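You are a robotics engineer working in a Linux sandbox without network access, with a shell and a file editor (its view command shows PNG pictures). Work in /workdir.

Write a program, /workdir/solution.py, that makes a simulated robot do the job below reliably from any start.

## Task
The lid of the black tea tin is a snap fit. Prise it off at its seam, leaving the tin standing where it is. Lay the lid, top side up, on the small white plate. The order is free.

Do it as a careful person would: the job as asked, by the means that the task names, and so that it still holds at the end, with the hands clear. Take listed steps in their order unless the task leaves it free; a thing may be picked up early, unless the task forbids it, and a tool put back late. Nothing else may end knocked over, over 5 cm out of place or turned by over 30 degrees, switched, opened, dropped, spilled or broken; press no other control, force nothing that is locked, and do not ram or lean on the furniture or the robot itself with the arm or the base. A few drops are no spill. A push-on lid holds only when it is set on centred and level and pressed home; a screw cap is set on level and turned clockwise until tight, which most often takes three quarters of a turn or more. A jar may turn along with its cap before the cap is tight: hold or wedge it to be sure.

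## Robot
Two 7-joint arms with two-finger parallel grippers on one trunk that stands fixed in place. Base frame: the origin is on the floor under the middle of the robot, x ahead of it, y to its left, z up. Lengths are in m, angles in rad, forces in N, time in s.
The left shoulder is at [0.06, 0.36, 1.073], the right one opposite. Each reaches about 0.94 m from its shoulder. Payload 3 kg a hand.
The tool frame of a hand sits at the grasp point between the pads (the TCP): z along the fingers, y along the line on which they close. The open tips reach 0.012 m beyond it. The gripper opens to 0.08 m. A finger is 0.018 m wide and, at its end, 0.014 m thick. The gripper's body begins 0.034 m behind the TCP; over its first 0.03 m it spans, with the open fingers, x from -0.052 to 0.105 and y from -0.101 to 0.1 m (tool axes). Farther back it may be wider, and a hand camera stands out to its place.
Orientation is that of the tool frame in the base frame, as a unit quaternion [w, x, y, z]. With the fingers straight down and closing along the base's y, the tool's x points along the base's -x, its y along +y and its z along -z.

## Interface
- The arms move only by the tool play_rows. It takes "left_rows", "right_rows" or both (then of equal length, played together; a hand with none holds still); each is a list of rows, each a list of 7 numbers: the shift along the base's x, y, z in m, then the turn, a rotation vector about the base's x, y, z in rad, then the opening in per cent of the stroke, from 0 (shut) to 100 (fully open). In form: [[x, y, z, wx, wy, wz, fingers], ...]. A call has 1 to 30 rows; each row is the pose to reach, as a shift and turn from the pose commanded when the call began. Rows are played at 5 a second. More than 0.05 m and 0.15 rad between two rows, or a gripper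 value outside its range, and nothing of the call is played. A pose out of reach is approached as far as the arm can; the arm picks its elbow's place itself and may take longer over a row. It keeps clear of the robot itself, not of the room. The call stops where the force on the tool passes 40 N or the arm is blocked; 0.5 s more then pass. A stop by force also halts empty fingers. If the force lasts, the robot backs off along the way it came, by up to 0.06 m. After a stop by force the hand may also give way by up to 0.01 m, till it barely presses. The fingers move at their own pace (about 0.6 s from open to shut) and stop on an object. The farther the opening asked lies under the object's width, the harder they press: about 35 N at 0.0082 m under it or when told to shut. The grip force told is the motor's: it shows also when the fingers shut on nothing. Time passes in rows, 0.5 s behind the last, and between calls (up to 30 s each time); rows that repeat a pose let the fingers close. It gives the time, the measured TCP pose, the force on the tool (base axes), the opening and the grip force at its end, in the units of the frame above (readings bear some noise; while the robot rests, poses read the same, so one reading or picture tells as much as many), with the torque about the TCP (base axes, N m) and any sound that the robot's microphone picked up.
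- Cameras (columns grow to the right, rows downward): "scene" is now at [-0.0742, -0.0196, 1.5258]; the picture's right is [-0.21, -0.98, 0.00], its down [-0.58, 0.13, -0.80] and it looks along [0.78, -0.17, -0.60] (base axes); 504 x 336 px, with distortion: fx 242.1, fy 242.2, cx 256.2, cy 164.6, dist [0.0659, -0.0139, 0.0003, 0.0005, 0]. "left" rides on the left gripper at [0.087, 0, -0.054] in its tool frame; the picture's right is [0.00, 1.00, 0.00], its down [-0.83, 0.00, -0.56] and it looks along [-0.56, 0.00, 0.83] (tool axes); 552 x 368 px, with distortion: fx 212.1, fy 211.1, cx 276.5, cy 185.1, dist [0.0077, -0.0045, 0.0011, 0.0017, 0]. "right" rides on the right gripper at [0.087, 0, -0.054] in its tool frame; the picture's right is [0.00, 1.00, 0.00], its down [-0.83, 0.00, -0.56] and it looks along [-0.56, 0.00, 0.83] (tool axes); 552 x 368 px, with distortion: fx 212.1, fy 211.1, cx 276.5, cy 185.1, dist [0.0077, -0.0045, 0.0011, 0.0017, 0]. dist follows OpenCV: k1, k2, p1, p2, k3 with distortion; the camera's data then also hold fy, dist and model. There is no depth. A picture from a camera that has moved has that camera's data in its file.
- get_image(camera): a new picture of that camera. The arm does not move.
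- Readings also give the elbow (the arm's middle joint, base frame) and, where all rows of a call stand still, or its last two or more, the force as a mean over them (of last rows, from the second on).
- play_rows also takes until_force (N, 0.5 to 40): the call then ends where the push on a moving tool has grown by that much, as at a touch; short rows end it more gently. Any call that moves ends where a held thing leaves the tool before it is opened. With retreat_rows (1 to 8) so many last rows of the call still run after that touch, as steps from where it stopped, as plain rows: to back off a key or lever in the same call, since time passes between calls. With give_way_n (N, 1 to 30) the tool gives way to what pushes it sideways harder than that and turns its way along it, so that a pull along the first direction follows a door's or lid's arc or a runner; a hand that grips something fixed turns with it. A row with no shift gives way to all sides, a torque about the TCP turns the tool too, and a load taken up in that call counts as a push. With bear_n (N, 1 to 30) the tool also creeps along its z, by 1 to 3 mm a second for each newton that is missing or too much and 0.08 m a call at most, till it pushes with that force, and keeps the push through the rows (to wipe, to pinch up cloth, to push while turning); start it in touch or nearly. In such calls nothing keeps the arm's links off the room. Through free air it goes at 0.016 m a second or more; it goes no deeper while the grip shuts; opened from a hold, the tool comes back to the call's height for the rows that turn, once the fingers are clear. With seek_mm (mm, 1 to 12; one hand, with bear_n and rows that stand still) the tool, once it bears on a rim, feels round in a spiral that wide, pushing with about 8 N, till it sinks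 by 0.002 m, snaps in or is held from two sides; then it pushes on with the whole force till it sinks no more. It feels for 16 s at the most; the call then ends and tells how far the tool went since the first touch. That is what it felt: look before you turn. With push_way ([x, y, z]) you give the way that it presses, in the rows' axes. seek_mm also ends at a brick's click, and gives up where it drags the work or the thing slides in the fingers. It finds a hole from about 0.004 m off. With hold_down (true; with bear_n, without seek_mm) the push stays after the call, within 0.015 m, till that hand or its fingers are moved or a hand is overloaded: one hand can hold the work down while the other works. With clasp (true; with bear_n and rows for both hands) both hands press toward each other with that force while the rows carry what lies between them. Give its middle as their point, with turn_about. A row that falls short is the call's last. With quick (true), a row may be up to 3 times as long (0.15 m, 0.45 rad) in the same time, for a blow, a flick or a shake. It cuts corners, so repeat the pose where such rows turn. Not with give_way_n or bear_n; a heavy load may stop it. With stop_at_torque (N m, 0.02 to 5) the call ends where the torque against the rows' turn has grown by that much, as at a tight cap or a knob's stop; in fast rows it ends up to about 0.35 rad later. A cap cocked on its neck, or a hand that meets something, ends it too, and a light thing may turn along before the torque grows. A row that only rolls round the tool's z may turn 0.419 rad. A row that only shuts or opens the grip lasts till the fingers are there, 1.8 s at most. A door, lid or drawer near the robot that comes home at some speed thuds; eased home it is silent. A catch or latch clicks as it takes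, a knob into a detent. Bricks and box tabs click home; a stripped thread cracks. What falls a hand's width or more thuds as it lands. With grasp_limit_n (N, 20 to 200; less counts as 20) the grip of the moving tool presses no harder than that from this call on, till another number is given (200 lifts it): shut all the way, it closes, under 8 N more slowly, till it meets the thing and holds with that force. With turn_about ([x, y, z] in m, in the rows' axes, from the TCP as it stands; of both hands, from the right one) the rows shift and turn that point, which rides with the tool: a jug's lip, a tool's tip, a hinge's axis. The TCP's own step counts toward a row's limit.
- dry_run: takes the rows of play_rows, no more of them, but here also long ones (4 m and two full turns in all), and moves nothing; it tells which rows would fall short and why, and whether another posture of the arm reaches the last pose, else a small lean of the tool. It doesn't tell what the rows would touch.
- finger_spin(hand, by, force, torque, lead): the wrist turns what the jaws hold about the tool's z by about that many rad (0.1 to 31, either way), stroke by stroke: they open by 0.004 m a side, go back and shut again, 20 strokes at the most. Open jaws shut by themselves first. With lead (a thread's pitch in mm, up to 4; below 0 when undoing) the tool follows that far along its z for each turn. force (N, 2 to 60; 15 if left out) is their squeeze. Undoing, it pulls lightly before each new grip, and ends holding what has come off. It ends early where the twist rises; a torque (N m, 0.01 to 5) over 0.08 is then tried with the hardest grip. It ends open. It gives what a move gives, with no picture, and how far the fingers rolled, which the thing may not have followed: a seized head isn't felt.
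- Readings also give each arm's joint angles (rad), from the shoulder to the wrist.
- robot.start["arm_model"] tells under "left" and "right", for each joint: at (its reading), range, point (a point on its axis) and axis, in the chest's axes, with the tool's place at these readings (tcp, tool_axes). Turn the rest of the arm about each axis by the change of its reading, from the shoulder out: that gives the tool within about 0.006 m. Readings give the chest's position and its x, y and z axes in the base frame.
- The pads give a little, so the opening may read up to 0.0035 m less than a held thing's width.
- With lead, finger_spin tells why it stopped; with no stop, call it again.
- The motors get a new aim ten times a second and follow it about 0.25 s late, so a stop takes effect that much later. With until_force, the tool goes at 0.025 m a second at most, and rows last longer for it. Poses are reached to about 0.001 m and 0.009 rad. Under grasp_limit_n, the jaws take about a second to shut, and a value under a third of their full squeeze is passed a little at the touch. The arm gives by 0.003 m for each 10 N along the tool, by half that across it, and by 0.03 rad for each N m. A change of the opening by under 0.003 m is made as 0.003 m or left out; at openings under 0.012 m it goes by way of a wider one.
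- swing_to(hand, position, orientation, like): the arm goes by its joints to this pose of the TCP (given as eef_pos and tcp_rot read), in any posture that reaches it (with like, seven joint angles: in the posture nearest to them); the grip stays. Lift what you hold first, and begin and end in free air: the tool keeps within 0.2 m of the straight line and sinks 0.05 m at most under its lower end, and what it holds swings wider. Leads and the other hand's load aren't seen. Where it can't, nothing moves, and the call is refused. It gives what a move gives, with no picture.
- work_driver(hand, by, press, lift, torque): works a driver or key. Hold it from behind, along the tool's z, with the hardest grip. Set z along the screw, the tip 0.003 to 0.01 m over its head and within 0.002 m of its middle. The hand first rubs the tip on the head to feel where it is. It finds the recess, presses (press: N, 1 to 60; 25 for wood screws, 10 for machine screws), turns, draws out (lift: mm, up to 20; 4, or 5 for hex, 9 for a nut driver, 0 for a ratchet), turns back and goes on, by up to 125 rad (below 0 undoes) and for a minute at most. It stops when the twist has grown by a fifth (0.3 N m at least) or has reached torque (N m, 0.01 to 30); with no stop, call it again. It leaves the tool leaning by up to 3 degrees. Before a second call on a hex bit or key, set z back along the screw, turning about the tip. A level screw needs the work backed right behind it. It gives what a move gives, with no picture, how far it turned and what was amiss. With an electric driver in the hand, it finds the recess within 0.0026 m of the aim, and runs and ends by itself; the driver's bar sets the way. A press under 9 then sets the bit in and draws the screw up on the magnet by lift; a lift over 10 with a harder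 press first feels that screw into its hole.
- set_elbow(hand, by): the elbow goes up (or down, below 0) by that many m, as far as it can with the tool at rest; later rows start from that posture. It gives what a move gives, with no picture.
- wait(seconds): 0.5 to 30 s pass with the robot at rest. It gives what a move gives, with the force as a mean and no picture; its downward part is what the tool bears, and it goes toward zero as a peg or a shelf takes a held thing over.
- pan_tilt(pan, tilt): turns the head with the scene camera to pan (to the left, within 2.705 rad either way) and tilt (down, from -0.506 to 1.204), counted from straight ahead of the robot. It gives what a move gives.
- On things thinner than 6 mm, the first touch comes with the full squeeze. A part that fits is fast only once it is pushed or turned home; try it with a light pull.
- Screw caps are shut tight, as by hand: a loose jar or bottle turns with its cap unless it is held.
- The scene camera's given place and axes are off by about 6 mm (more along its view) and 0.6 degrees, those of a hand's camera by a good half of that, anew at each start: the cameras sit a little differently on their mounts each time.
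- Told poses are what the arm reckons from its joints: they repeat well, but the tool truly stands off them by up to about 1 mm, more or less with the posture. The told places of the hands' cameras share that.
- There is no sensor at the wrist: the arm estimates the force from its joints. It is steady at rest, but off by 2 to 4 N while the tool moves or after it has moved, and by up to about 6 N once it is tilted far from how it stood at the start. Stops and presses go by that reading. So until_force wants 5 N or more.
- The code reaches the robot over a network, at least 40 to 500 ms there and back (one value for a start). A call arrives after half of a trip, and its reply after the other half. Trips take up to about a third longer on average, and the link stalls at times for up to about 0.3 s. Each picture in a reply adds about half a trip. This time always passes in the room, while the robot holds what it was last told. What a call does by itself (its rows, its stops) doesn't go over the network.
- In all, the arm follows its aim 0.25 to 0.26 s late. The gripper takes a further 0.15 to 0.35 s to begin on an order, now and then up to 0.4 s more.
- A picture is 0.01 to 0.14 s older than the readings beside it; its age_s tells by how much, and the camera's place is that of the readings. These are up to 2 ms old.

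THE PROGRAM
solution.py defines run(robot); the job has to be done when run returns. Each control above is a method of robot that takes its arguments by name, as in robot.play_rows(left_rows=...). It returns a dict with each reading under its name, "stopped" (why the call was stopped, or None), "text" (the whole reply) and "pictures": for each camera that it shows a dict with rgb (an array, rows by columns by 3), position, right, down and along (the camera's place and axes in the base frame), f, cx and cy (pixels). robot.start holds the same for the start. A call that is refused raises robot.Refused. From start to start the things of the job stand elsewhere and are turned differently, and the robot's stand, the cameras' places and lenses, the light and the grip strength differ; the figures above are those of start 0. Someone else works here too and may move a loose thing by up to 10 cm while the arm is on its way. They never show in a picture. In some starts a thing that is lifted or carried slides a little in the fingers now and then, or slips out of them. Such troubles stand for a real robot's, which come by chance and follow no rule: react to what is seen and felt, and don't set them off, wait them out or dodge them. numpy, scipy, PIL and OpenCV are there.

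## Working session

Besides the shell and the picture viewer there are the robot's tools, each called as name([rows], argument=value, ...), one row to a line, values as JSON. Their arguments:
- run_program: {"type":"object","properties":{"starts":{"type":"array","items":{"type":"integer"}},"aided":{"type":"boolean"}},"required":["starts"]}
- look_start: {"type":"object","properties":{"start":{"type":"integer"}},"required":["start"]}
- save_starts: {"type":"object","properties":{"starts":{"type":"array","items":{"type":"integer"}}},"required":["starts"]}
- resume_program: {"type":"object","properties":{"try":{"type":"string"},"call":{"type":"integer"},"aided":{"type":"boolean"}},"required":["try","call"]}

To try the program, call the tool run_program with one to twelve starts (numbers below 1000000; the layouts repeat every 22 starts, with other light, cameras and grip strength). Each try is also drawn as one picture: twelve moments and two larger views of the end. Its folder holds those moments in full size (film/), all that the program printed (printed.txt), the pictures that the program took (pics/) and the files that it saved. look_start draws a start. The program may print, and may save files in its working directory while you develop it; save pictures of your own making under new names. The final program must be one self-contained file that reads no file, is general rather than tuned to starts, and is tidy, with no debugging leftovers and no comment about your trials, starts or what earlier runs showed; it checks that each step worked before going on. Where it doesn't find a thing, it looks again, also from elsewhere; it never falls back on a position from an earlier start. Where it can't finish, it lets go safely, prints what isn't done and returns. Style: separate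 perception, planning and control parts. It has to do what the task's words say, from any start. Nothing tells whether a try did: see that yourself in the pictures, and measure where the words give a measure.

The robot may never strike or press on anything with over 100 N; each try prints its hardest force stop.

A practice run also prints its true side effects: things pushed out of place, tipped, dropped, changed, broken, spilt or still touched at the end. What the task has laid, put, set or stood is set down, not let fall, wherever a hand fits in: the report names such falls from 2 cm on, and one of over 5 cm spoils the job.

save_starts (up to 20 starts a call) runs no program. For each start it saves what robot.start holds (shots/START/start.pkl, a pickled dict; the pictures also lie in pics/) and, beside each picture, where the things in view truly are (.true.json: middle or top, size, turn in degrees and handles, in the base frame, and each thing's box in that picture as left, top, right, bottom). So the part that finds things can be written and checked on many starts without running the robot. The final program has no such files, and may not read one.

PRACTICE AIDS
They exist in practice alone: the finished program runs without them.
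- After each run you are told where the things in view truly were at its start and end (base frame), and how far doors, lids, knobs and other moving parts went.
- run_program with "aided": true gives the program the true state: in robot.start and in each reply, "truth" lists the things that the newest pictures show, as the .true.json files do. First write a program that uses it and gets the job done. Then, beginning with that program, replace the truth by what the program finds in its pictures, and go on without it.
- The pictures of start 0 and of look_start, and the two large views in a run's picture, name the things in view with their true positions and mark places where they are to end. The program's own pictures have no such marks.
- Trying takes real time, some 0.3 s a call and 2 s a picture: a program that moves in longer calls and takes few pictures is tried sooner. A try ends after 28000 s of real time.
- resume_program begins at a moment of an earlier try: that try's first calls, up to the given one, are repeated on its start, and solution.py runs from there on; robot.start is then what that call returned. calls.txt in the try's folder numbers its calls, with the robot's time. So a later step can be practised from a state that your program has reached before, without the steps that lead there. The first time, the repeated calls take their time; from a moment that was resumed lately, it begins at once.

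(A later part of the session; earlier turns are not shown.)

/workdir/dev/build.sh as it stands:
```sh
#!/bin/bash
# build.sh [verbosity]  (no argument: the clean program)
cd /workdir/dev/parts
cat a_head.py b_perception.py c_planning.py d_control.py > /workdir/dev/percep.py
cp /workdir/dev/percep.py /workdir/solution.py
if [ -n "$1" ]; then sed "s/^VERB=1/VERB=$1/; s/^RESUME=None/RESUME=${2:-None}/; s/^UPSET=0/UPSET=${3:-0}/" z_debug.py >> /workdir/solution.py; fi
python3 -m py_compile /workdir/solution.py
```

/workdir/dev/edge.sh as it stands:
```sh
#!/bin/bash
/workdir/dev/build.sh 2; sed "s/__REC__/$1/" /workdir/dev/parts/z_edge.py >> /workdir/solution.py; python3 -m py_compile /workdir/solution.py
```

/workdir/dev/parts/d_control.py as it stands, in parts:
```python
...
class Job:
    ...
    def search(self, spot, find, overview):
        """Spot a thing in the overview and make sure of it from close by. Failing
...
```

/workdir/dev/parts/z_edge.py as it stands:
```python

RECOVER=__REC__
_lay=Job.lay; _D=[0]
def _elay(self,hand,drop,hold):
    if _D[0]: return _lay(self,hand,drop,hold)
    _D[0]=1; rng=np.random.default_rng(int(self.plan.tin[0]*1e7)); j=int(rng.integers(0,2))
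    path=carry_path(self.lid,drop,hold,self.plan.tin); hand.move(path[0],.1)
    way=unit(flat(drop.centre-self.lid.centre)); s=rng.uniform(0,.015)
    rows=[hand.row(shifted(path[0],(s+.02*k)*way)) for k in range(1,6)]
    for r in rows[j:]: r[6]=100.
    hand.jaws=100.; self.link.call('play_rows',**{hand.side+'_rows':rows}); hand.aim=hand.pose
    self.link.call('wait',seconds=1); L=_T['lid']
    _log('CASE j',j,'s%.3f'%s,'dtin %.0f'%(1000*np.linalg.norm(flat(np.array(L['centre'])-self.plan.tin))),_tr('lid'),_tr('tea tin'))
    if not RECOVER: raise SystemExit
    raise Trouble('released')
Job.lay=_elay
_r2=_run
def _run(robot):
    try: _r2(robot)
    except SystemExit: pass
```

run_program(starts=[23,26,27,28,29,32,33,35,36,40,41,42], aided=true)

```text
start 23: the program ran to its end; ended at 99 s after 59 calls; force stops 0; side effects: tea tin/cap was dropped, not set down; picture: runs/073_start23/film.png
truly, at the start (base frame, m): tea tin middle [0.742, -0.035, 0.946], turned 178.0 degrees; lid middle [0.742, -0.035, 0.997], turned 178.0 degrees; side plate middle [0.816, 0.237, 0.9], turned 109.0 degrees; table spoon middle [0.639, -0.302, 0.895], turned -90.0 degrees; gas range oven dial middle [0.555, 0.498, 0.803], turned to 0.0 degrees (shut 0.0, open 260.0)
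truly, at the end (base frame, m): 
truly, parts that move: gas range oven dial turns from 0 (shut) to 260 (open) degrees: 0 at the start, 0 to 0 on the way, 0 at the end; pot cabinet drawer slides from 0 (shut) to 390 (open) mm: 0 at the start, 0 to 0 on the way, 0 at the end
troubles 0

start 26: the program ran to its end; ended at 116 s after 65 calls; force stops 0; side effects: tea tin/cap was dropped, not set down; picture: runs/073_start26/film.png
truly, at the start (base frame, m): tea tin middle [0.644, -0.127, 0.946], turned 33.0 degrees; lid middle [0.644, -0.127, 0.997], turned 33.0 degrees; side plate middle [0.823, 0.273, 0.9], turned 83.0 degrees; table spoon middle [0.802, -0.192, 0.895], turned -90.0 degrees; gas range oven dial middle [0.555, 0.447, 0.803], turned to 0.0 degrees (shut 0.0, open 260.0)
truly, at the end (base frame, m): tea tin middle [0.644, -0.126, 0.946], turned 31.0 degrees; lid middle [0.712, 0.04, 0.899], turned -103.0 degrees; side plate middle [0.823, 0.273, 0.9], turned 83.0 degrees; table spoon middle [0.802, -0.192, 0.895], turned -90.0 degrees
truly, parts that move: gas range oven dial turns from 0 (shut) to 260 (open) degrees: 0 at the start, 0 to 0 on the way, 0 at the end; pot cabinet drawer slides from 0 (shut) to 390 (open) mm: 0 at the start, 0 to 0 on the way, 0 at the end
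troubles 0

start 27: the program ran to its end; ended at 100 s after 61 calls; force stops 0; side effects: tea tin/cap was dropped, not set down; picture: runs/073_start27/film.png
truly, at the start (base frame, m): tea tin middle [0.727, -0.117, 0.946], turned 135.0 degrees; lid middle [0.727, -0.117, 0.997], turned 135.0 degrees; side plate middle [0.789, 0.239, 0.9], turned -178.0 degrees; table spoon middle [0.706, -0.352, 0.895], turned -90.0 degrees; gas range oven dial middle [0.555, 0.447, 0.803], turned to 0.0 degrees (shut 0.0, open 260.0)
truly, at the end (base frame, m): 
truly, parts that move: gas range oven dial turns from 0 (shut) to 260 (open) degrees: 0 at the start, 0 to 0 on the way, 0 at the end; pot cabinet drawer slides from 0 (shut) to 390 (open) mm: 0 at the start, 0 to 0 on the way, 0 at the end
troubles 0

start 28: the program ran to its end; ended at 101 s after 63 calls; force stops 0; side effects: none; picture: runs/073_start28/film.png
truly, at the start (base frame, m): tea tin middle [0.81, -0.063, 0.946], turned 23.0 degrees; lid middle [0.81, -0.063, 0.997], turned 23.0 degrees; side plate middle [0.688, 0.249, 0.9], turned 93.0 degrees; table spoon middle [0.802, -0.196, 0.895], turned -90.0 degrees; pot cabinet drawer middle [0.762, -0.118, 0.762], slid to 0.0 (shut 0.0, open 0.39)
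truly, at the end (base frame, m): tea tin middle [0.81, -0.062, 0.946], turned 22.0 degrees; lid middle [0.805, -0.05, 1.005], turned 23.0 degrees; side plate middle [0.688, 0.249, 0.9], turned 93.0 degrees; table spoon middle [0.802, -0.196, 0.895], turned -90.0 degrees
truly, parts that move: pot cabinet drawer slides from 0 (shut) to 390 (open) mm: 0 at the start, 0 to 0 on the way, 0 at the end
troubles 0

start 29: the program ran to its end; ended at 96 s after 58 calls; force stops 0; side effects: tea tin/cap was dropped, not set down; picture: runs/073_start29/film.png
truly, at the start (base frame, m): tea tin middle [0.748, -0.297, 0.946], turned 162.0 degrees; lid middle [0.748, -0.297, 0.997], turned 162.0 degrees; side plate middle [0.674, 0.063, 0.9], turned -134.0 degrees
truly, at the end (base frame, m): 
truly, parts that move: pot cabinet drawer slides from 0 (shut) to 390 (open) mm: 0 at the start, 0 to 0 on the way, 0 at the end
troubles 0

start 32: the program ran to its end; ended at 124 s after 63 calls; force stops 0; side effects: tea tin/cap was dropped, not set down; picture: runs/073_start32/film.png
truly, at the start (base frame, m): tea tin middle [0.829, -0.031, 0.946], turned 54.0 degrees; lid middle [0.829, -0.031, 0.997], turned 54.0 degrees; side plate middle [0.842, 0.275, 0.9], turned 10.0 degrees; table spoon middle [0.802, -0.174, 0.895], turned -90.0 degrees
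truly, at the end (base frame, m): tea tin middle [0.829, -0.031, 0.946], turned 53.0 degrees; lid middle [0.844, 0.124, 0.899], turned -152.0 degrees; side plate middle [0.842, 0.275, 0.9], turned 10.0 degrees; table spoon middle [0.802, -0.174, 0.895], turned -90.0 degrees
truly, parts that move: pot cabinet drawer slides from 0 (shut) to 390 (open) mm: 0 at the start, 0 to 0 on the way, 0 at the end
troubles 0

start 33: the program ran to its end; ended at 106 s after 65 calls; force stops 0; side effects: tea tin/cap was dropped, not set down; picture: runs/073_start33/film.png
truly, at the start (base frame, m): tea tin middle [0.723, -0.128, 0.946], turned 149.0 degrees; lid middle [0.723, -0.128, 0.997], turned 149.0 degrees; side plate middle [0.689, 0.185, 0.9], turned -47.0 degrees; gas range oven dial middle [0.555, 0.447, 0.803], turned to 0.0 degrees (shut 0.0, open 260.0); table spoon middle [0.846, -0.352, 0.895], turned -90.0 degrees
truly, at the end (base frame, m): tea tin middle [0.723, -0.129, 0.946], turned 149.0 degrees; lid middle [0.72, 0.019, 0.899], turned -144.0 degrees; side plate middle [0.689, 0.185, 0.9], turned -47.0 degrees
truly, parts that move: gas range oven dial turns from 0 (shut) to 260 (open) degrees: 0 at the start, 0 to 0 on the way, 0 at the end; pot cabinet drawer slides from 0 (shut) to 390 (open) mm: 0 at the start, 0 to 0 on the way, 0 at the end
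troubles 0

start 35: the program ran to its end; ended at 114 s after 62 calls; force stops 0; side effects: tea tin/cap was dropped, not set down; picture: runs/073_start35/film.png
truly, at the start (base frame, m): tea tin middle [0.835, -0.183, 0.946], turned 73.0 degrees; lid middle [0.835, -0.183, 0.997], turned 73.0 degrees; side plate middle [0.803, 0.12, 0.9], turned 21.0 degrees
truly, at the end (base frame, m): 
truly, parts that move: pot cabinet drawer slides from 0 (shut) to 390 (open) mm: 0 at the start, 0 to 0 on the way, 0 at the end
troubles 0

start 36: the program ran to its end; ended at 109 s after 59 calls; force stops 0; side effects: tea tin/cap was dropped, not set down; picture: runs/073_start36/film.png
truly, at the start (base frame, m): tea tin middle [0.785, -0.074, 0.946], turned -132.0 degrees; lid middle [0.785, -0.074, 0.997], turned -132.0 degrees; side plate middle [0.697, 0.211, 0.9], turned 125.0 degrees; table spoon middle [0.802, -0.321, 0.895], turned -90.0 degrees; gas range oven dial middle [0.555, 0.397, 0.803], turned to 0.0 degrees (shut 0.0, open 260.0); pot cabinet drawer middle [0.762, -0.168, 0.762], slid to 0.0 (shut 0.0, open 0.39)
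truly, at the end (base frame, m): tea tin middle [0.786, -0.075, 0.946], turned -131.0 degrees; lid middle [0.709, 0.092, 0.912], turned 179.0 degrees; side plate middle [0.697, 0.211, 0.9], turned 125.0 degrees
truly, parts that move: gas range oven dial turns from 0 (shut) to 260 (open) degrees: 0 at the start, 0 to 0 on the way, 0 at the end; pot cabinet drawer slides from 0 (shut) to 390 (open) mm: 0 at the start, 0 to 0 on the way, 0 at the end
troubles 0

start 40: the program ran to its end; ended at 106 s after 60 calls; force stops 0; side effects: tea tin/cap was dropped, not set down; picture: runs/073_start40/film.png
truly, at the start (base frame, m): tea tin middle [0.79, -0.119, 0.946], turned -3.0 degrees; lid middle [0.79, -0.119, 0.997], turned -3.0 degrees; side plate middle [0.898, 0.292, 0.9], turned -146.0 degrees
truly, at the end (base frame, m): tea tin middle [0.789, -0.121, 0.946], turned -2.0 degrees; lid middle [0.792, 0.105, 0.899], turned -17.0 degrees; side plate middle [0.898, 0.292, 0.9], turned -146.0 degrees; pot cabinet drawer middle [0.762, -0.068, 0.762], slid to 0.0 (shut 0.0, open 0.39)
truly, parts that move: pot cabinet drawer slides from 0 (shut) to 390 (open) mm: 0 at the start, 0 to 0 on the way, 0 at the end
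troubles 0

start 41: the program ran to its end; ended at 104 s after 62 calls; force stops 0; side effects: none; picture: runs/073_start41/film.png
truly, at the start (base frame, m): tea tin middle [0.66, -0.231, 0.946], turned 140.0 degrees; lid middle [0.66, -0.231, 0.997], turned 140.0 degrees; side plate middle [0.808, 0.137, 0.9], turned -113.0 degrees; table spoon middle [0.698, -0.352, 0.895], turned -90.0 degrees
truly, at the end (base frame, m): tea tin middle [0.66, -0.232, 0.946], turned 140.0 degrees; lid middle [0.667, -0.22, 1.006], turned 139.0 degrees; side plate middle [0.808, 0.137, 0.9], turned -113.0 degrees; table spoon middle [0.698, -0.352, 0.895], turned -90.0 degrees
truly, parts that move: pot cabinet drawer slides from 0 (shut) to 390 (open) mm: 0 at the start, 0 to 0 on the way, 0 at the end
troubles 0

start 42: the program ran to its end; ended at 111 s after 61 calls; force stops 0; side effects: tea tin/cap was dropped, not set down; picture: runs/073_start42/film.png
truly, at the start (base frame, m): tea tin middle [0.805, -0.29, 0.946], turned 20.0 degrees; lid middle [0.805, -0.29, 0.997], turned 20.0 degrees; side plate middle [0.937, 0.215, 0.9], turned 50.0 degrees; table spoon middle [0.802, -0.405, 0.895], turned -90.0 degrees
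truly, at the end (base frame, m): 
truly, parts that move: pot cabinet drawer slides from 0 (shut) to 390 (open) mm: 0 at the start, 0 to 0 on the way, 0 at the end
troubles 0
```

```bash
cd /workdir; grep -H "CASE\|left the tool\|^end" runs/073_*/log.txt | cut -c6-170
```

```text
073_start23/log.txt:CASE j 1 s0.004 dtin 4 lid(742 -35 1015-1034 y180 t0) tea(742 -35 890-1003 y178 t0)
073_start23/log.txt:end lid(742 -35 1015-1034 y180 t0) tea(742 -35 890-1003 y178 t0)
073_start26/log.txt:CASE j 1 s0.005 dtin 181 lid(712 40 890-908 y-103 t180) tea(644 -126 890-1003 y31 t0)
073_start26/log.txt:end lid(712 40 890-908 y-103 t180) tea(644 -126 890-1003 y31 t0)
073_start27/log.txt:CASE j 1 s0.006 dtin 211 lid(738 91 893-933 y72 t167) tea(727 -118 890-1003 y136 t0)
073_start27/log.txt:end lid(738 91 893-933 y72 t167) tea(727 -118 890-1003 y136 t0)
073_start28/log.txt:CASE j 0 s0.001 dtin 13 lid(805 -50 983-1027 y23 t19) tea(810 -62 890-1003 y22 t0)
073_start28/log.txt:end lid(805 -50 983-1027 y23 t19) tea(810 -62 890-1003 y22 t0)
073_start29/log.txt:CASE j 0 s0.009 dtin 470 lid(809 167 884-1000 y101 t97) tea(748 -297 890-1003 y162 t0)
073_start29/log.txt:end lid(809 167 884-1000 y101 t97) tea(748 -297 890-1003 y162 t0)
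073_start32/log.txt:CASE j 0 s0.004 dtin 156 lid(844 124 890-908 y-152 t180) tea(829 -31 890-1003 y53 t0)
073_start32/log.txt:end lid(844 124 890-908 y-152 t180) tea(829 -31 890-1003 y53 t0)
073_start33/log.txt:CASE j 1 s0.014 dtin 149 lid(720 19 890-908 y-144 t180) tea(723 -129 890-1003 y149 t0)
073_start33/log.txt:end lid(720 19 890-908 y-144 t180) tea(723 -129 890-1003 y149 t0)
073_start35/log.txt:CASE j 1 s0.004 dtin 152 lid(838 -30 891-910 y-98 t180) tea(835 -182 890-1003 y74 t0)
073_start35/log.txt:end lid(838 -30 891-910 y-98 t180) tea(835 -182 890-1003 y74 t0)
073_start36/log.txt:CASE j 1 s0.000 dtin 180 lid(709 92 888-936 y179 t160) tea(786 -75 890-1003 y-131 t0)
073_start36/log.txt:end lid(709 92 888-936 y179 t160) tea(786 -75 890-1003 y-131 t0)
073_start40/log.txt:CASE j 1 s0.005 dtin 226 lid(792 105 890-908 y-17 t0) tea(789 -121 890-1003 y-2 t0)
073_start40/log.txt:end lid(792 105 890-908 y-17 t0) tea(789 -121 890-1003 y-2 t0)
073_start41/log.txt:CASE j 0 s0.012 dtin 17 lid(667 -220 981-1031 y139 t18) tea(660 -232 890-1003 y140 t0)
073_start41/log.txt:end lid(667 -220 981-1031 y139 t18) tea(660 -232 890-1003 y140 t0)
073_start42/log.txt:CASE j 1 s0.003 dtin 163 lid(754 -136 890-909 y21 t179) tea(805 -290 890-1003 y20 t0)
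073_start42/log.txt:end lid(754 -136 890-909 y21 t179) tea(805 -290 890-1003 y20 t0)
```

```bash
cd /workdir && dev/edge.sh 1; cat > dev/ls.sh <<'E'
#!/bin/bash
# one line per start: stages and troubles
cd /workdir; for d in runs/$1_*; do python3 - $d <<'P'
import sys,re
o=[]
for l in open(sys.argv[1]+'/log.txt'):
    if m:=re.search(r'stage (\w+) (\w)\w* heading \S+ pitch (\S+)',l): o.append(m[1]+':'+m[2])
    elif 'left the tool' in l:
        if '!!' not in l: o.append('SLIP')
    elif '!!' in l: o.append('!'+re.sub(r".*Trouble \(.",'',l).strip()[:48]+'!')
    elif 'leant' in l: o.append('LEANT')
    elif 'CASE' in l: o.append('['+re.search(r'dtin.*?\)',l)[0]+']' if 'dtin' in l else 'CASE')
    elif l.startswith('end'): o.append(l.strip())
print(sys.argv[1][5:],' '.join(o)[:int(900)])
P
done
E
chmod +x dev/ls.sh
```

```text
(no output)
```

run_program(starts=[23,26,27,28,29,32,33,35,36,40,41,42], aided=true)

```text
start 23: the program ran to its end; ended at 390 s after 184 calls; force stops 0; side effects: none; picture: runs/074_start23/film.png
truly, at the start (base frame, m): tea tin middle [0.742, -0.035, 0.946], turned 178.0 degrees; lid middle [0.742, -0.035, 0.997], turned 178.0 degrees; side plate middle [0.816, 0.237, 0.9], turned 109.0 degrees; table spoon middle [0.639, -0.302, 0.895], turned -90.0 degrees; gas range oven dial middle [0.555, 0.498, 0.803], turned to 0.0 degrees (shut 0.0, open 260.0)
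truly, at the end (base frame, m): tea tin middle [0.742, -0.036, 0.946], turned 178.0 degrees; lid middle [0.791, 0.221, 0.908], turned -159.0 degrees; side plate middle [0.816, 0.236, 0.9], turned 108.0 degrees
truly, parts that move: gas range oven dial turns from 0 (shut) to 260 (open) degrees: 0 at the start, 0 to 0 on the way, 0 at the end; pot cabinet drawer slides from 0 (shut) to 390 (open) mm: 0 at the start, 0 to 0 on the way, 0 at the end
troubles 1

start 26: the program ran to its end; ended at 620 s after 277 calls; force stops 0; side effects: none; picture: runs/074_start26/film.png
truly, at the start (base frame, m): tea tin middle [0.644, -0.127, 0.946], turned 33.0 degrees; lid middle [0.644, -0.127, 0.997], turned 33.0 degrees; side plate middle [0.823, 0.273, 0.9], turned 83.0 degrees; table spoon middle [0.802, -0.192, 0.895], turned -90.0 degrees; gas range oven dial middle [0.555, 0.447, 0.803], turned to 0.0 degrees (shut 0.0, open 260.0)
truly, at the end (base frame, m): tea tin middle [0.644, -0.127, 0.946], turned 33.0 degrees; lid middle [0.821, 0.273, 0.905], turned 84.0 degrees; side plate middle [0.823, 0.273, 0.9], turned 82.0 degrees
truly, parts that move: gas range oven dial turns from 0 (shut) to 260 (open) degrees: 0 at the start, 0 to 0 on the way, 0 at the end; pot cabinet drawer slides from 0 (shut) to 390 (open) mm: 0 at the start, 0 to 0 on the way, 0 at the end; gas range front right knob turns from 0 (shut) to 160 (open) degrees: 0 at the start, 0 to 0 on the way, 0 at the end
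troubles 3

start 27: the program ran to its end; ended at 968 s after 439 calls; force stops 0; side effects: none; picture: runs/074_start27/film.png
truly, at the start (base frame, m): tea tin middle [0.727, -0.117, 0.946], turned 135.0 degrees; lid middle [0.727, -0.117, 0.997], turned 135.0 degrees; side plate middle [0.789, 0.239, 0.9], turned -178.0 degrees; table spoon middle [0.706, -0.352, 0.895], turned -90.0 degrees; gas range oven dial middle [0.555, 0.447, 0.803], turned to 0.0 degrees (shut 0.0, open 260.0)
truly, at the end (base frame, m): tea tin middle [0.727, -0.118, 0.946], turned 136.0 degrees; lid middle [0.786, 0.24, 0.905], turned 81.0 degrees; side plate middle [0.789, 0.239, 0.9], turned -178.0 degrees
truly, parts that move: gas range oven dial turns from 0 (shut) to 260 (open) degrees: 0 at the start, 0 to 0 on the way, 0 at the end; pot cabinet drawer slides from 0 (shut) to 390 (open) mm: 0 at the start, 0 to 0 on the way, 0 at the end; gas range front right knob turns from 0 (shut) to 160 (open) degrees: 0 at the start, 0 to 0 on the way, 0 at the end
troubles 4

start 28: the program ran to its end; ended at 3071 s after 1627 calls; force stops 0; side effects: tea tin/cap was dropped, not set down; picture: runs/074_start28/film.png
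truly, at the start (base frame, m): tea tin middle [0.81, -0.063, 0.946], turned 23.0 degrees; lid middle [0.81, -0.063, 0.997], turned 23.0 degrees; side plate middle [0.688, 0.249, 0.9], turned 93.0 degrees; table spoon middle [0.802, -0.196, 0.895], turned -90.0 degrees; pot cabinet drawer middle [0.762, -0.118, 0.762], slid to 0.0 (shut 0.0, open 0.39)
truly, at the end (base frame, m): tea tin middle [0.798, -0.064, 0.946], turned 34.0 degrees; lid middle [0.777, -0.214, 0.901], turned -5.0 degrees; side plate middle [0.688, 0.249, 0.9], turned 93.0 degrees
truly, parts that move: pot cabinet drawer slides from 0 (shut) to 390 (open) mm: 0 at the start, 0 to 0 on the way, 0 at the end; gas range oven dial turns from 0 (shut) to 260 (open) degrees: 0 at the start, 0 to 0 on the way, 0 at the end
Not done: the lid is not laid on the plate; the right hand did not get where it should (stopped in row 9 (right hand): the held thing left the tool; the commanded pose is now the measured one).
troubles 19

start 29: the program ran to its end; ended at 321 s after 156 calls; force stops 0; side effects: none; picture: runs/074_start29/film.png
truly, at the start (base frame, m): tea tin middle [0.748, -0.297, 0.946], turned 162.0 degrees; lid middle [0.748, -0.297, 0.997], turned 162.0 degrees; side plate middle [0.674, 0.063, 0.9], turned -134.0 degrees
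truly, at the end (base frame, m): tea tin middle [0.747, -0.297, 0.946], turned 162.0 degrees; lid middle [0.67, 0.064, 0.905], turned 154.0 degrees; side plate middle [0.674, 0.063, 0.9], turned -134.0 degrees
truly, parts that move: pot cabinet drawer slides from 0 (shut) to 390 (open) mm: 0 at the start, 0 to 0 on the way, 0 at the end; gas range oven dial turns from 0 (shut) to 260 (open) degrees: 0 at the start, 0 to 0 on the way, 0 at the end
troubles 1

start 32: the program ran to its end; ended at 616 s after 269 calls; force stops 0; side effects: none; picture: runs/074_start32/film.png
truly, at the start (base frame, m): tea tin middle [0.829, -0.031, 0.946], turned 54.0 degrees; lid middle [0.829, -0.031, 0.997], turned 54.0 degrees; side plate middle [0.842, 0.275, 0.9], turned 10.0 degrees; table spoon middle [0.802, -0.174, 0.895], turned -90.0 degrees
truly, at the end (base frame, m): tea tin middle [0.829, -0.032, 0.946], turned 55.0 degrees; lid middle [0.839, 0.274, 0.905], turned -6.0 degrees; side plate middle [0.842, 0.275, 0.9], turned 10.0 degrees
truly, parts that move: pot cabinet drawer slides from 0 (shut) to 390 (open) mm: 0 at the start, 0 to 0 on the way, 0 at the end; gas range oven dial turns from 0 (shut) to 260 (open) degrees: 0 at the start, 0 to 0 on the way, 0 at the end; gas range front right knob turns from 0 (shut) to 160 (open) degrees: 0 at the start, 0 to 0 on the way, 0 at the end
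troubles 2

start 33: the program ran to its end; ended at 1210 s after 706 calls; force stops 0; side effects: tea tin/cap is still touched; picture: runs/074_start33/film.png
truly, at the start (base frame, m): tea tin middle [0.723, -0.128, 0.946], turned 149.0 degrees; lid middle [0.723, -0.128, 0.997], turned 149.0 degrees; side plate middle [0.689, 0.185, 0.9], turned -47.0 degrees; gas range oven dial middle [0.555, 0.447, 0.803], turned to 0.0 degrees (shut 0.0, open 260.0); table spoon middle [0.846, -0.352, 0.895], turned -90.0 degrees
truly, at the end (base frame, m): tea tin middle [0.723, -0.128, 0.946], turned 148.0 degrees; lid middle [0.363, -0.52, 1.204], turned 91.0 degrees; side plate middle [0.689, 0.185, 0.9], turned -47.0 degrees
truly, parts that move: gas range oven dial turns from 0 (shut) to 260 (open) degrees: 0 at the start, 0 to 0 on the way, 0 at the end; pot cabinet drawer slides from 0 (shut) to 390 (open) mm: 0 at the start, 0 to 0 on the way, 0 at the end
Not done: the lid is not laid on the plate; the lid was not found.
troubles 9

start 35: the program ran to its end; ended at 524 s after 220 calls; force stops 0; side effects: none; picture: runs/074_start35/film.png
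truly, at the start (base frame, m): tea tin middle [0.835, -0.183, 0.946], turned 73.0 degrees; lid middle [0.835, -0.183, 0.997], turned 73.0 degrees; side plate middle [0.803, 0.12, 0.9], turned 21.0 degrees
truly, at the end (base frame, m): tea tin middle [0.835, -0.182, 0.946], turned 74.0 degrees; lid middle [0.813, 0.112, 0.905], turned -18.0 degrees; side plate middle [0.81, 0.115, 0.9], turned 7.0 degrees
truly, parts that move: pot cabinet drawer slides from 0 (shut) to 390 (open) mm: 0 at the start, 0 to 0 on the way, 0 at the end; gas range oven dial turns from 0 (shut) to 260 (open) degrees: 0 at the start, 0 to 0 on the way, 0 at the end
troubles 1

start 36: the program ran to its end; ended at 866 s after 356 calls; force stops 1, the hardest at 40 N; side effects: none; picture: runs/074_start36/film.png
truly, at the start (base frame, m): tea tin middle [0.785, -0.074, 0.946], turned -132.0 degrees; lid middle [0.785, -0.074, 0.997], turned -132.0 degrees; side plate middle [0.697, 0.211, 0.9], turned 125.0 degrees; table spoon middle [0.802, -0.321, 0.895], turned -90.0 degrees; gas range oven dial middle [0.555, 0.397, 0.803], turned to 0.0 degrees (shut 0.0, open 260.0); pot cabinet drawer middle [0.762, -0.168, 0.762], slid to 0.0 (shut 0.0, open 0.39)
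truly, at the end (base frame, m): tea tin middle [0.786, -0.074, 0.946], turned -131.0 degrees; lid middle [0.851, 0.33, 0.888], turned -106.0 degrees; side plate middle [0.694, 0.209, 0.9], turned 129.0 degrees
truly, parts that move: gas range oven dial turns from 0 (shut) to 260 (open) degrees: 0 at the start, 0 to 0 on the way, 0 at the end; pot cabinet drawer slides from 0 (shut) to 390 (open) mm: 0 at the start, 0 to 0 on the way, 0 at the end; gas range front right knob turns from 0 (shut) to 160 (open) degrees: 0 at the start, 0 to 0 on the way, 0 at the end
Not done: the lid is not laid on the plate; the lid was not felt where it was seen.
troubles 8

start 40: the program ran to its end; ended at 314 s after 148 calls; force stops 0; side effects: none; picture: runs/074_start40/film.png
truly, at the start (base frame, m): tea tin middle [0.79, -0.119, 0.946], turned -3.0 degrees; lid middle [0.79, -0.119, 0.997], turned -3.0 degrees; side plate middle [0.898, 0.292, 0.9], turned -146.0 degrees
truly, at the end (base frame, m): tea tin middle [0.791, -0.119, 0.946], turned -5.0 degrees; lid middle [0.894, 0.291, 0.905], turned -5.0 degrees; side plate middle [0.898, 0.292, 0.9], turned -145.0 degrees
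truly, parts that move: pot cabinet drawer slides from 0 (shut) to 390 (open) mm: 0 at the start, 0 to 0 on the way, 0 at the end; gas range oven dial turns from 0 (shut) to 260 (open) degrees: 0 at the start, 0 to 0 on the way, 0 at the end
troubles 1

start 41: the program ran to its end; ended at 419 s after 188 calls; force stops 0; side effects: none; picture: runs/074_start41/film.png
truly, at the start (base frame, m): tea tin middle [0.66, -0.231, 0.946], turned 140.0 degrees; lid middle [0.66, -0.231, 0.997], turned 140.0 degrees; side plate middle [0.808, 0.137, 0.9], turned -113.0 degrees; table spoon middle [0.698, -0.352, 0.895], turned -90.0 degrees
truly, at the end (base frame, m): tea tin middle [0.66, -0.232, 0.946], turned 141.0 degrees; lid middle [0.806, 0.136, 0.905], turned 74.0 degrees; side plate middle [0.808, 0.137, 0.9], turned -113.0 degrees
truly, parts that move: pot cabinet drawer slides from 0 (shut) to 390 (open) mm: 0 at the start, 0 to 0 on the way, 0 at the end; gas range oven dial turns from 0 (shut) to 260 (open) degrees: 0 at the start, 0 to 0 on the way, 0 at the end
troubles 1

start 42: the program ran to its end; ended at 483 s after 212 calls; force stops 0; side effects: none; picture: runs/074_start42/film.png
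truly, at the start (base frame, m): tea tin middle [0.805, -0.29, 0.946], turned 20.0 degrees; lid middle [0.805, -0.29, 0.997], turned 20.0 degrees; side plate middle [0.937, 0.215, 0.9], turned 50.0 degrees; table spoon middle [0.802, -0.405, 0.895], turned -90.0 degrees
truly, at the end (base frame, m): tea tin middle [0.803, -0.285, 0.946], turned 21.0 degrees; lid middle [0.933, 0.214, 0.905], turned 170.0 degrees; side plate middle [0.938, 0.215, 0.9], turned 50.0 degrees
truly, parts that move: pot cabinet drawer slides from 0 (shut) to 390 (open) mm: 0 at the start, 0 to 0 on the way, 0 at the end; gas range oven dial turns from 0 (shut) to 260 (open) degrees: 0 at the start, 0 to 0 on the way, 0 at the end
troubles 2
```

```bash
cd /workdir; dev/ls.sh 074; grep -h "followed.*sw" runs/074_*/log.txt | grep " o2\.\| o3\." | sed 's/.*sw/sw/' | tr '\n' ';'
```

```text
074_start23 prise:l carry:l [dtin 176 lid(777 135 889-942 y-121 t153)] !released',)! nudge:l feel:l slide:l flip:r feel:r carry:r end lid(791 221 896-920 y-159 t3) tea(742 -36 890-1003 y178 t0)
074_start26 prise:l carry:l [dtin 174 lid(768 -9 889-929 y-136 t167)] !released',)! feel:l slide:l slide:l flip:l feel:l carry:l SLIP !the fingers did not get round the lid',)! feel:l carry:l SLIP feel:l carry:l end lid(821 273 896-914 y84 t0) tea(644 -127 890-1003 y33 t0)
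074_start27 prise:r carry:l [dtin 174 lid(813 31 890-914 y167 t176)] !released',)! feel:l slide:l flip:r feel:r flip:r feel:r flip:r SLIP feel:r slide:r flip:r feel:r carry:r SLIP SLIP feel:r carry:r carry:l SLIP nudge:l feel:l carry:l end lid(786 240 896-914 y81 t0) tea(727 -118 890-1003 y136 t0)
074_start28 prise:l carry:l [dtin 20 lid(803 -44 978-1029 y20 t22)] !released',)! feel:r carry:l !the lid is no longer where it was seen',)! feel:r carry:l !the lid is no longer where it was seen',)! feel:r carry:l !the lid is no longer where it was seen',)! feel:r carry:l !the lid is no longer where it was seen',)! feel:r carry:l !the lid is no longer where it was seen',)! feel:r carry:l !the fingers did not get round the lid',)! feel:r carry:l !the lid is no longer where it was seen',)! feel:r carry:l !the lid is no longer where it was seen',)! feel:r carry:l !the lid is no longer where it was seen',)! feel:r carry:l !the fingers did not get round the lid',)! feel:r carry:l !the lid is no longer where it was seen',)! feel:r carry:l !the lid is no longer where it was seen',)! feel:r carry:l !the lid is no longer where it was seen',)! feel:r carry:l !the fingers did not get round the lid',)! feel:r 
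074_start29 prise:r carry:r [dtin 179 lid(713 -122 890-917 y173 t174)] !released',)! feel:r flip:r feel:r carry:l end lid(670 64 896-914 y154 t0) tea(747 -297 890-1003 y162 t0)
074_start32 prise:r carry:l [dtin 271 lid(864 237 895-927 y83 t172)] !released',)! nudge:l feel:l carry:l carry:l flip:l feel:l carry:l SLIP feel:l carry:l end lid(839 274 896-914 y-6 t0) tea(829 -32 890-1003 y55 t0)
074_start33 prise:r carry:l [dtin 187 lid(801 41 890-908 y112 t180)] !released',)! feel:l flip:r feel:r carry:r !the fingers did not get round the lid',)! feel:r carry:r !the fingers did not get round the lid',)! !the lid was not found',)! !the lid was not found',)! !the lid was not found',)! !the lid was not found',)! !the lid was not found',)! !the lid was not found',)! end lid(363 -520 1181-1228 y91 t17) tea(723 -128 890-1003 y148 t0)
074_start35 prise:r carry:r [dtin 253 lid(856 69 894-938 y84 t167)] !released',)! nudge:l nudge:l nudge:l feel:l carry:l flip:r feel:l carry:l end lid(813 112 896-914 y-18 t0) tea(835 -182 890-1003 y74 t0)
074_start36 prise:r carry:l [dtin 177 lid(703 86 888-936 y-140 t164)] !released',)! nudge:l feel:l slide:l !the left hand did not get where it should (stopp! slide:l slide:l slide:l slide:l slide:l slide:l slide:l !the lid was not felt where it was seen',)! slide:l !the lid was not felt where it was seen',)! slide:l !the lid was not felt where it was seen',)! slide:l !the lid was not felt where it was seen',)! slide:l !the lid was not felt where it was seen',)! slide:l !the lid was not felt where it was seen',)! end lid(851 330 854-922 y-106 t148) tea(786 -74 890-1003 y-131 t0)
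074_start40 prise:r carry:l [dtin 142 lid(793 23 890-908 y26 t180)] !released',)! feel:l flip:l feel:l carry:l end lid(894 291 896-914 y-5 t0) tea(791 -119 890-1003 y-5 t0)
074_start41 prise:r carry:l [dtin 277 lid(778 17 888-935 y-93 t162)] !released',)! nudge:l feel:l slide:r flip:l feel:l carry:l end lid(806 136 896-914 y74 t0) tea(660 -232 890-1003 y141 t0)
074_start42 prise:r carry:r [dtin 321 lid(631 -13 890-961 y90 t135)] !released',)! feel:l flip:l feel:l carry:l SLIP nudge:l feel:l carry:l end lid(933 214 896-914 y170 t0) tea(803 -285 890-1003 y21 t0)
sw0.33 q6 0.91;sw0.38 q6 0.96;sw0.11 q6 0.70;sw0.24 q6 0.88;sw0.31 q6 0.96;sw0.29 q6 0.90;sw0.24 q6 0.98;sw0.19 q6 0.90;sw0.28 q6 0.95;sw0.02 q6 0.74;sw0.13 q6 0.77;sw0.35 q6 0.92;
```

```bash
cd /workdir; echo 33; grep -v "side plate" runs/074_start33/log.txt | awk '/stage flip/{f=1} f' | cut -c1-150 | grep -v "find lid.*none" | head -64
```

```text
33
#83 stage flip right heading 22 pitch 70 side_up inside t150 lid(801 41 890-908 y112 t180)
  #86 settle ez -0.7 Fz 0
  #87 v15 find lid camz 1.03: err -0.4 -0.6 yaw 0.1
  #88 jaws 30 right o23.6 g0 z1.0091 ez-0.4 ey-0.1>-0.3 Fz0.5 lid(801 41 890-908 y112 t180)
  #89 settle ez 0.1 Fz -0
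  #91 touch False tipz 0.9012 F [-0.5  1.3  0.7] lid(801 41 890-908 y112 t180)
  #92 jaws 0 right o2.7 g35 z0.9098 ez0.3 ey-0.5>-0.5 Fz0.8 lid(801 41 890-908 y112 t180)
  #94 followed z0.9512 o2.7 F [1.2 0.7 1.2] lid(829 -372 903-985 y-123 t87) sid(689 185 890-910 y-47 t0) sw0.19 q6 0.90
  #95 t186 play_rows ['stopped in row 13 (right hand): the force on the tool changed by as much as was asked; the commanded pose now '] lid(829 -372 8
  #95 touch True tipz 0.9291 F [1.7 0.8 1.2] lid(829 -372 892-975 y-123 t87)
  #97 jaws 50 right o39.5 g0 z0.9317 ez8.7 ey0.8>-0.2 Fz-0.1 lid(808 -362 889-969 y-104 t50)
  #98 jaws 50 right o39.5 g0 z0.9105 ez-0.5 ey-0.8>-0.8 Fz0.1 lid(794 -355 890-914 y-109 t4)
  #101 jaws 100 right o79.4 g0 z1.1998 ez-0.2 ey-0.2>-0.2 Fz0.0 lid(794 -355 890-914 y-109 t4)
  #108 v17 find lid camz 1.27: err 1.0 0.2 yaw -1.5
#108 stage feel right heading 0 pitch 80 side_up None t218 lid(794 -355 890-914 y-109 t4)
  #110 jaws 0 right o0.0 g27 z1.2000 ez0.0 ey0.2>0.2 Fz-0.3 lid(794 -355 890-914 y-109 t4)
  #111 settle ez 0.2 Fz 0
  #113 t235 play_rows ['stopped in row 14 (right hand): the force on the tool changed by as much as was asked; the commanded pose now '] lid(795 -355 
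  #113 touch True tipz 0.9116 F [-1.1 -0.1  0.1] lid(795 -355 893-911 y-109 t0)
  #116 jaws 100 right o79.8 g0 z1.1997 ez-0.3 ey-0.2>0.0 Fz-0.6 lid(794 -356 890-914 y-109 t3)
  #123 v19 find lid camz 1.27: err 1.0 0.7 yaw -1.3
#123 stage carry right heading -20 pitch 70 side_up top t255 lid(794 -356 890-914 y-109 t3)
  #125 v20 find lid camz 1.28: err 1.2 -1.0 yaw 0.2
  #126 settle ez -0.1 Fz -1
  #127 v21 find lid camz 1.05: err 0.3 0.1 yaw -0.5
  #129 v22 find lid camz 1.01: err -0.3 0.7 yaw -0.8
  #134 settle ez 0.2 0.3 -0.8 0.2 0.3 Fz -1
  #136 jaws 92 right o73.7 g0 z0.9233 ez2.4 ey0.3>-0.2 Fz3.6 lid(793 -359 890-915 y-110 t5)
  #137 jaws 100 right o79.8 g0 z0.9236 ez2.7 ey-0.2>-0.2 Fz-0.5 lid(794 -359 890-914 y-110 t3)
  #139 v23 find lid camz 1.01: err -0.9 0.4 yaw 0.7
  #144 settle ez 0.5 -0.7 0.5 -0.7 0.4 Fz -0
  #146 jaws 92 right o73.7 g0 z0.9235 ez2.6 ey-0.7>-1.0 Fz3.9 lid(793 -362 890-914 y-109 t4)
  #147 jaws 100 right o79.8 g0 z0.9233 ez2.4 ey-1.0>-1.2 Fz4.3 lid(793 -362 890-914 y-109 t4)
  #149 v24 find lid camz 1.01: err -0.4 0.2 yaw -0.7
  #154 settle ez 0.2 0.4 0.0 0.1 0.4 Fz -0
  #156 jaws 92 right o73.7 g0 z0.9235 ez2.6 ey0.6>0.3 Fz5.0 lid(792 -365 890-914 y-110 t4)
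  #157 jaws 100 right o79.8 g0 z0.9238 ez2.9 ey0.3>0.5 Fz0.3 lid(792 -365 890-913 y-110 t3)
  #158 !! Trouble ('the fingers did not get round the lid',)
  #158 jaws 100 right o79.8 g0 z0.9300 ez0.1 ey0.4>0.4 Fz-0.2 lid(792 -365 890-913 y-110 t3)
  #160 jaws 100 right o79.8 g0 z1.1999 ez-0.1 ey0.2>0.2 Fz-1.5 lid(792 -365 890-913 y-110 t3)
  #167 v26 find lid camz 1.27: err 0.5 0.5 yaw -0.5
#167 stage feel right heading -0 pitch 80 side_up None t322 lid(792 -365 890-913 y-110 t3)
  #169 jaws 0 right o0.0 g27 z1.1999 ez-0.1 ey-0.0>0.4 Fz-0.5 lid(792 -365 890-913 y-110 t3)
  #170 settle ez -0.1 Fz -1
  #172 t339 play_rows ['stopped in row 14 (right hand): the force on the tool changed by as much as was asked; the commanded pose now '] lid(792 -365 
  #172 touch True tipz 0.9112 F [-1.3  1.   0.4] lid(792 -365 890-913 y-110 t3)
  #175 jaws 100 right o80.2 g0 z1.2002 ez0.2 ey0.1>0.1 Fz0.8 lid(792 -365 890-913 y-110 t3)
  #182 v28 find lid camz 1.27: err 0.8 -0.3 yaw -0.6
#182 stage carry right heading -21 pitch 70 side_up top t359 lid(792 -365 890-913 y-110 t3)
  #184 v29 find lid camz 1.28: err 0.4 -0.9 yaw -0.6
  #185 settle ez -0.5 Fz 1
  #186 v30 find lid camz 1.05: err 0.1 -0.5 yaw 0.7
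  #188 v31 find lid camz 1.01: err -0.0 -0.2 yaw 0.8
  #193 settle ez 0.1 0.2 0.1 -0.8 0.4 Fz -1
  #195 jaws 92 right o73.7 g0 z0.9231 ez2.2 ey0.2>0.3 Fz2.8 lid(791 -369 890-913 y-110 t4)
  #196 jaws 100 right o79.8 g0 z0.9233 ez2.4 ey0.3>-0.4 Fz2.6 lid(791 -369 890-913 y-110 t4)
  #198 v32 find lid camz 1.01: err -0.4 0.4 yaw 0.7
  #203 settle ez 0.3 0.2 0.4 -0.5 0.4 Fz -0
  #205 jaws 92 right o79.0 g21 z0.9220 ez1.1 ey-0.2>-0.2 Fz2.6 lid(792 -368 891-916 y-110 t4)
  #206 jaws 100 right o80.2 g0 z0.9216 ez0.7 ey-0.2>-0.3 Fz1.8 lid(792 -368 891-918 y-110 t5)
  #208 v33 find lid camz 1.01: err -11.3 -2.6 yaw -4.5
  #213 settle ez -0.4 0.4 -0.7 0.5 0.3 Fz -0
  #215 jaws 92 right o79.0 g21 z0.9214 ez0.5 ey-0.1>-0.0 Fz0.2 lid(781 -369 889-918 y-115 t6)
  #216 jaws 100 right o80.2 g0 z0.9215 ez0.6 ey-0.0>-0.0 Fz0.2 lid(781 -369 889-919 y-115 t6)
```

```bash
cd /workdir && echo 36; grep "stage\|followed\|!!\|touch \|stops" runs/074_start36/log.txt | cut -c1-175 | head -34; echo 26;  grep "stage\|followed\|!!" runs/074_start26/log.txt | cut -c1-150 | sed -n '4,9p'; echo 27; grep "stage\|followed\|!!" runs/074_start27/log.txt | cut -c1-150 | sed -n '7,16p'
```

```text
36
#8 stage prise right heading 49 pitch -0 side_up top t16 lid(785 -74 988-1006 y-132 t0)
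#38 stage carry left heading -37 pitch 70 side_up top t69 lid(786 -75 989-1007 y-130 t0)
  #58 !! Trouble ('released',)
#66 stage nudge left heading -18 pitch 80 side_up None t123 lid(703 86 888-936 y-140 t164)
#80 stage feel left heading -105 pitch 80 side_up None t161 lid(701 62 890-908 y-140 t180)
  #85 touch True tipz 0.8933 F [-0.8 -1.5  2. ] lid(701 62 890-908 y-140 t180)
#94 stage slide left heading -82 pitch 55 side_up inside t194 lid(701 62 890-908 y-140 t180)
  #99 touch True tipz 0.8933 F [-1.5  0.9  2.3] lid(701 62 890-908 y-140 t180)
  #100 t218 play_rows ['stops so far: 1, the hardest at 40 N', 'stopped in row 22 (left hand): the force on the tool passed its limit at 40 N (the readings are from after the'
  #100 !! Trouble ('the left hand did not get where it should (stopped in row 22 (left hand): the force on the tool passed its limit at 40 N (the readings are from afte
  #100 followed z0.9088 o8.7 F [-1.5 -0.3  1.4] lid(769 60 890-908 y-137 t180) sid(697 211 890-910 y125 t0) sw0.00 q6 0.85
  #101 t220 play_rows ['stops so far: 1, the hardest at 40 N'] lid(769 60 890-908 y-137 t180)
  #102 t222 play_rows ['stops so far: 1, the hardest at 40 N'] lid(769 60 890-908 y-137 t180)
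  #103 t225 play_rows ['stops so far: 1, the hardest at 40 N'] lid(769 60 890-908 y-137 t180)
  #104 t228 swing_to ['stops so far: 1, the hardest at 40 N'] lid(769 60 890-908 y-137 t180)
  #106 t232 play_rows ['stops so far: 1, the hardest at 40 N'] lid(769 60 890-908 y-137 t180)
  #108 t234 play_rows ['stops so far: 1, the hardest at 40 N'] lid(769 60 890-908 y-137 t180)
#109 stage slide left heading -80 pitch 46 side_up inside t234 lid(769 60 890-908 y-137 t180)
  #110 t239 swing_to ['stops so far: 1, the hardest at 40 N'] lid(769 60 890-908 y-137 t180)
  #111 t242 play_rows ['stops so far: 1, the hardest at 40 N'] lid(769 60 890-908 y-137 t180)
  #112 t246 play_rows ['stops so far: 1, the hardest at 40 N'] lid(769 60 890-908 y-137 t180)
  #113 t248 play_rows ['stops so far: 1, the hardest at 40 N'] lid(769 60 890-908 y-137 t180)
  #114 t251 play_rows ['stops so far: 1, the hardest at 40 N', 'stopped in row 13 (left hand): the force on the tool changed by as much as was asked; the commanded pose now l'
  #114 touch True tipz 0.9056 F [-1.   0.6  1.2] lid(769 60 890-908 y-137 t180)
  #115 t256 play_rows ['stops so far: 1, the hardest at 40 N'] lid(807 62 890-908 y-139 t180)
  #115 followed z0.9081 o0.0 F [-2.8 -1.7  7. ] lid(807 62 890-908 y-139 t180) sid(694 209 890-910 y129 t0) sw0.01 q6 0.91
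  #116 t257 play_rows ['stops so far: 1, the hardest at 40 N'] lid(808 62 890-908 y-139 t180)
  #117 t260 play_rows ['stops so far: 1, the hardest at 40 N'] lid(808 62 890-908 y-139 t180)
  #118 t263 play_rows ['stops so far: 1, the hardest at 40 N'] lid(808 62 890-908 y-139 t180)
  #119 t266 swing_to ['stops so far: 1, the hardest at 40 N'] lid(808 62 890-908 y-139 t180)
  #121 t270 play_rows ['stops so far: 1, the hardest at 40 N'] lid(808 62 890-908 y-139 t180)
  #123 t272 play_rows ['stops so far: 1, the hardest at 40 N'] lid(808 62 890-908 y-139 t180)
#124 stage slide left heading -21 pitch 55 side_up inside t272 lid(808 62 890-908 y-139 t180)
  #125 t284 swing_to ['stops so far: 1, the hardest at 40 N'] lid(808 62 890-908 y-139 t180)
26
#69 stage feel left heading 1 pitch 80 side_up None t127 lid(768 -9 889-929 y-136 t167)
#85 stage slide left heading -27 pitch 80 side_up inside t174 lid(771 -10 890-908 y-136 t180)
  #92 followed z0.9064 o0.0 F [ 1.7 -4.5  5.5] lid(791 36 890-908 y-129 t180) sid(823 273 890-910 y83 t0) sw0.02 q6 0.85
#101 stage slide left heading -23 pitch 80 side_up inside t222 lid(791 39 890-908 y-129 t180)
  #107 followed z0.9063 o0.0 F [ 1.7 -4.8  6.2] lid(793 77 890-908 y-121 t180) sid(823 273 890-910 y83 t0) sw0.06 q6 0.79
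#116 stage flip left heading -32 pitch 70 side_up inside t277 lid(792 80 890-908 y-121 t180)
27
#96 stage flip right heading 77 pitch 70 side_up inside t190 lid(747 58 890-908 y167 t180)
  #107 followed z0.9512 o2.5 F [-0.3 -2.9 -0.1] lid(868 -262 904-987 y-51 t86) sid(789 239 890-910 y-178 t0) sw0.38 q6 0.96
#121 stage feel right heading 8 pitch 70 side_up None t261 lid(897 -238 890-908 y-50 t180)
#137 stage flip right heading -51 pitch 70 side_up inside t302 lid(897 -238 890-908 y-50 t180)
  #147 followed z0.9515 o2.5 F [-1.7 -2.7  0.7] lid(869 -416 903-987 y-41 t85) sid(789 239 890-910 y-178 t0) sw0.11 q6 0.70
#161 stage feel right heading -5 pitch 70 side_up None t367 lid(852 -402 889-976 y-45 t75)
#176 stage flip right heading -36 pitch 70 side_up inside t407 lid(901 -438 890-908 y145 t180)
  #185 !! Trouble ('the right hand did not get where it should (stopped in row 20 (right hand): the held thing left the tool; the commanded pose is no
  #185 followed z0.9811 o0.0 F [ 0.4 -0.2  0.6] lid(964 -439 890-908 y-121 t180) sid(789 239 890-910 y-178 t0) sw0.45 q6 1.19
#196 stage feel right heading -5 pitch 46 side_up None t448 lid(964 -439 890-908 y-121 t180)
```

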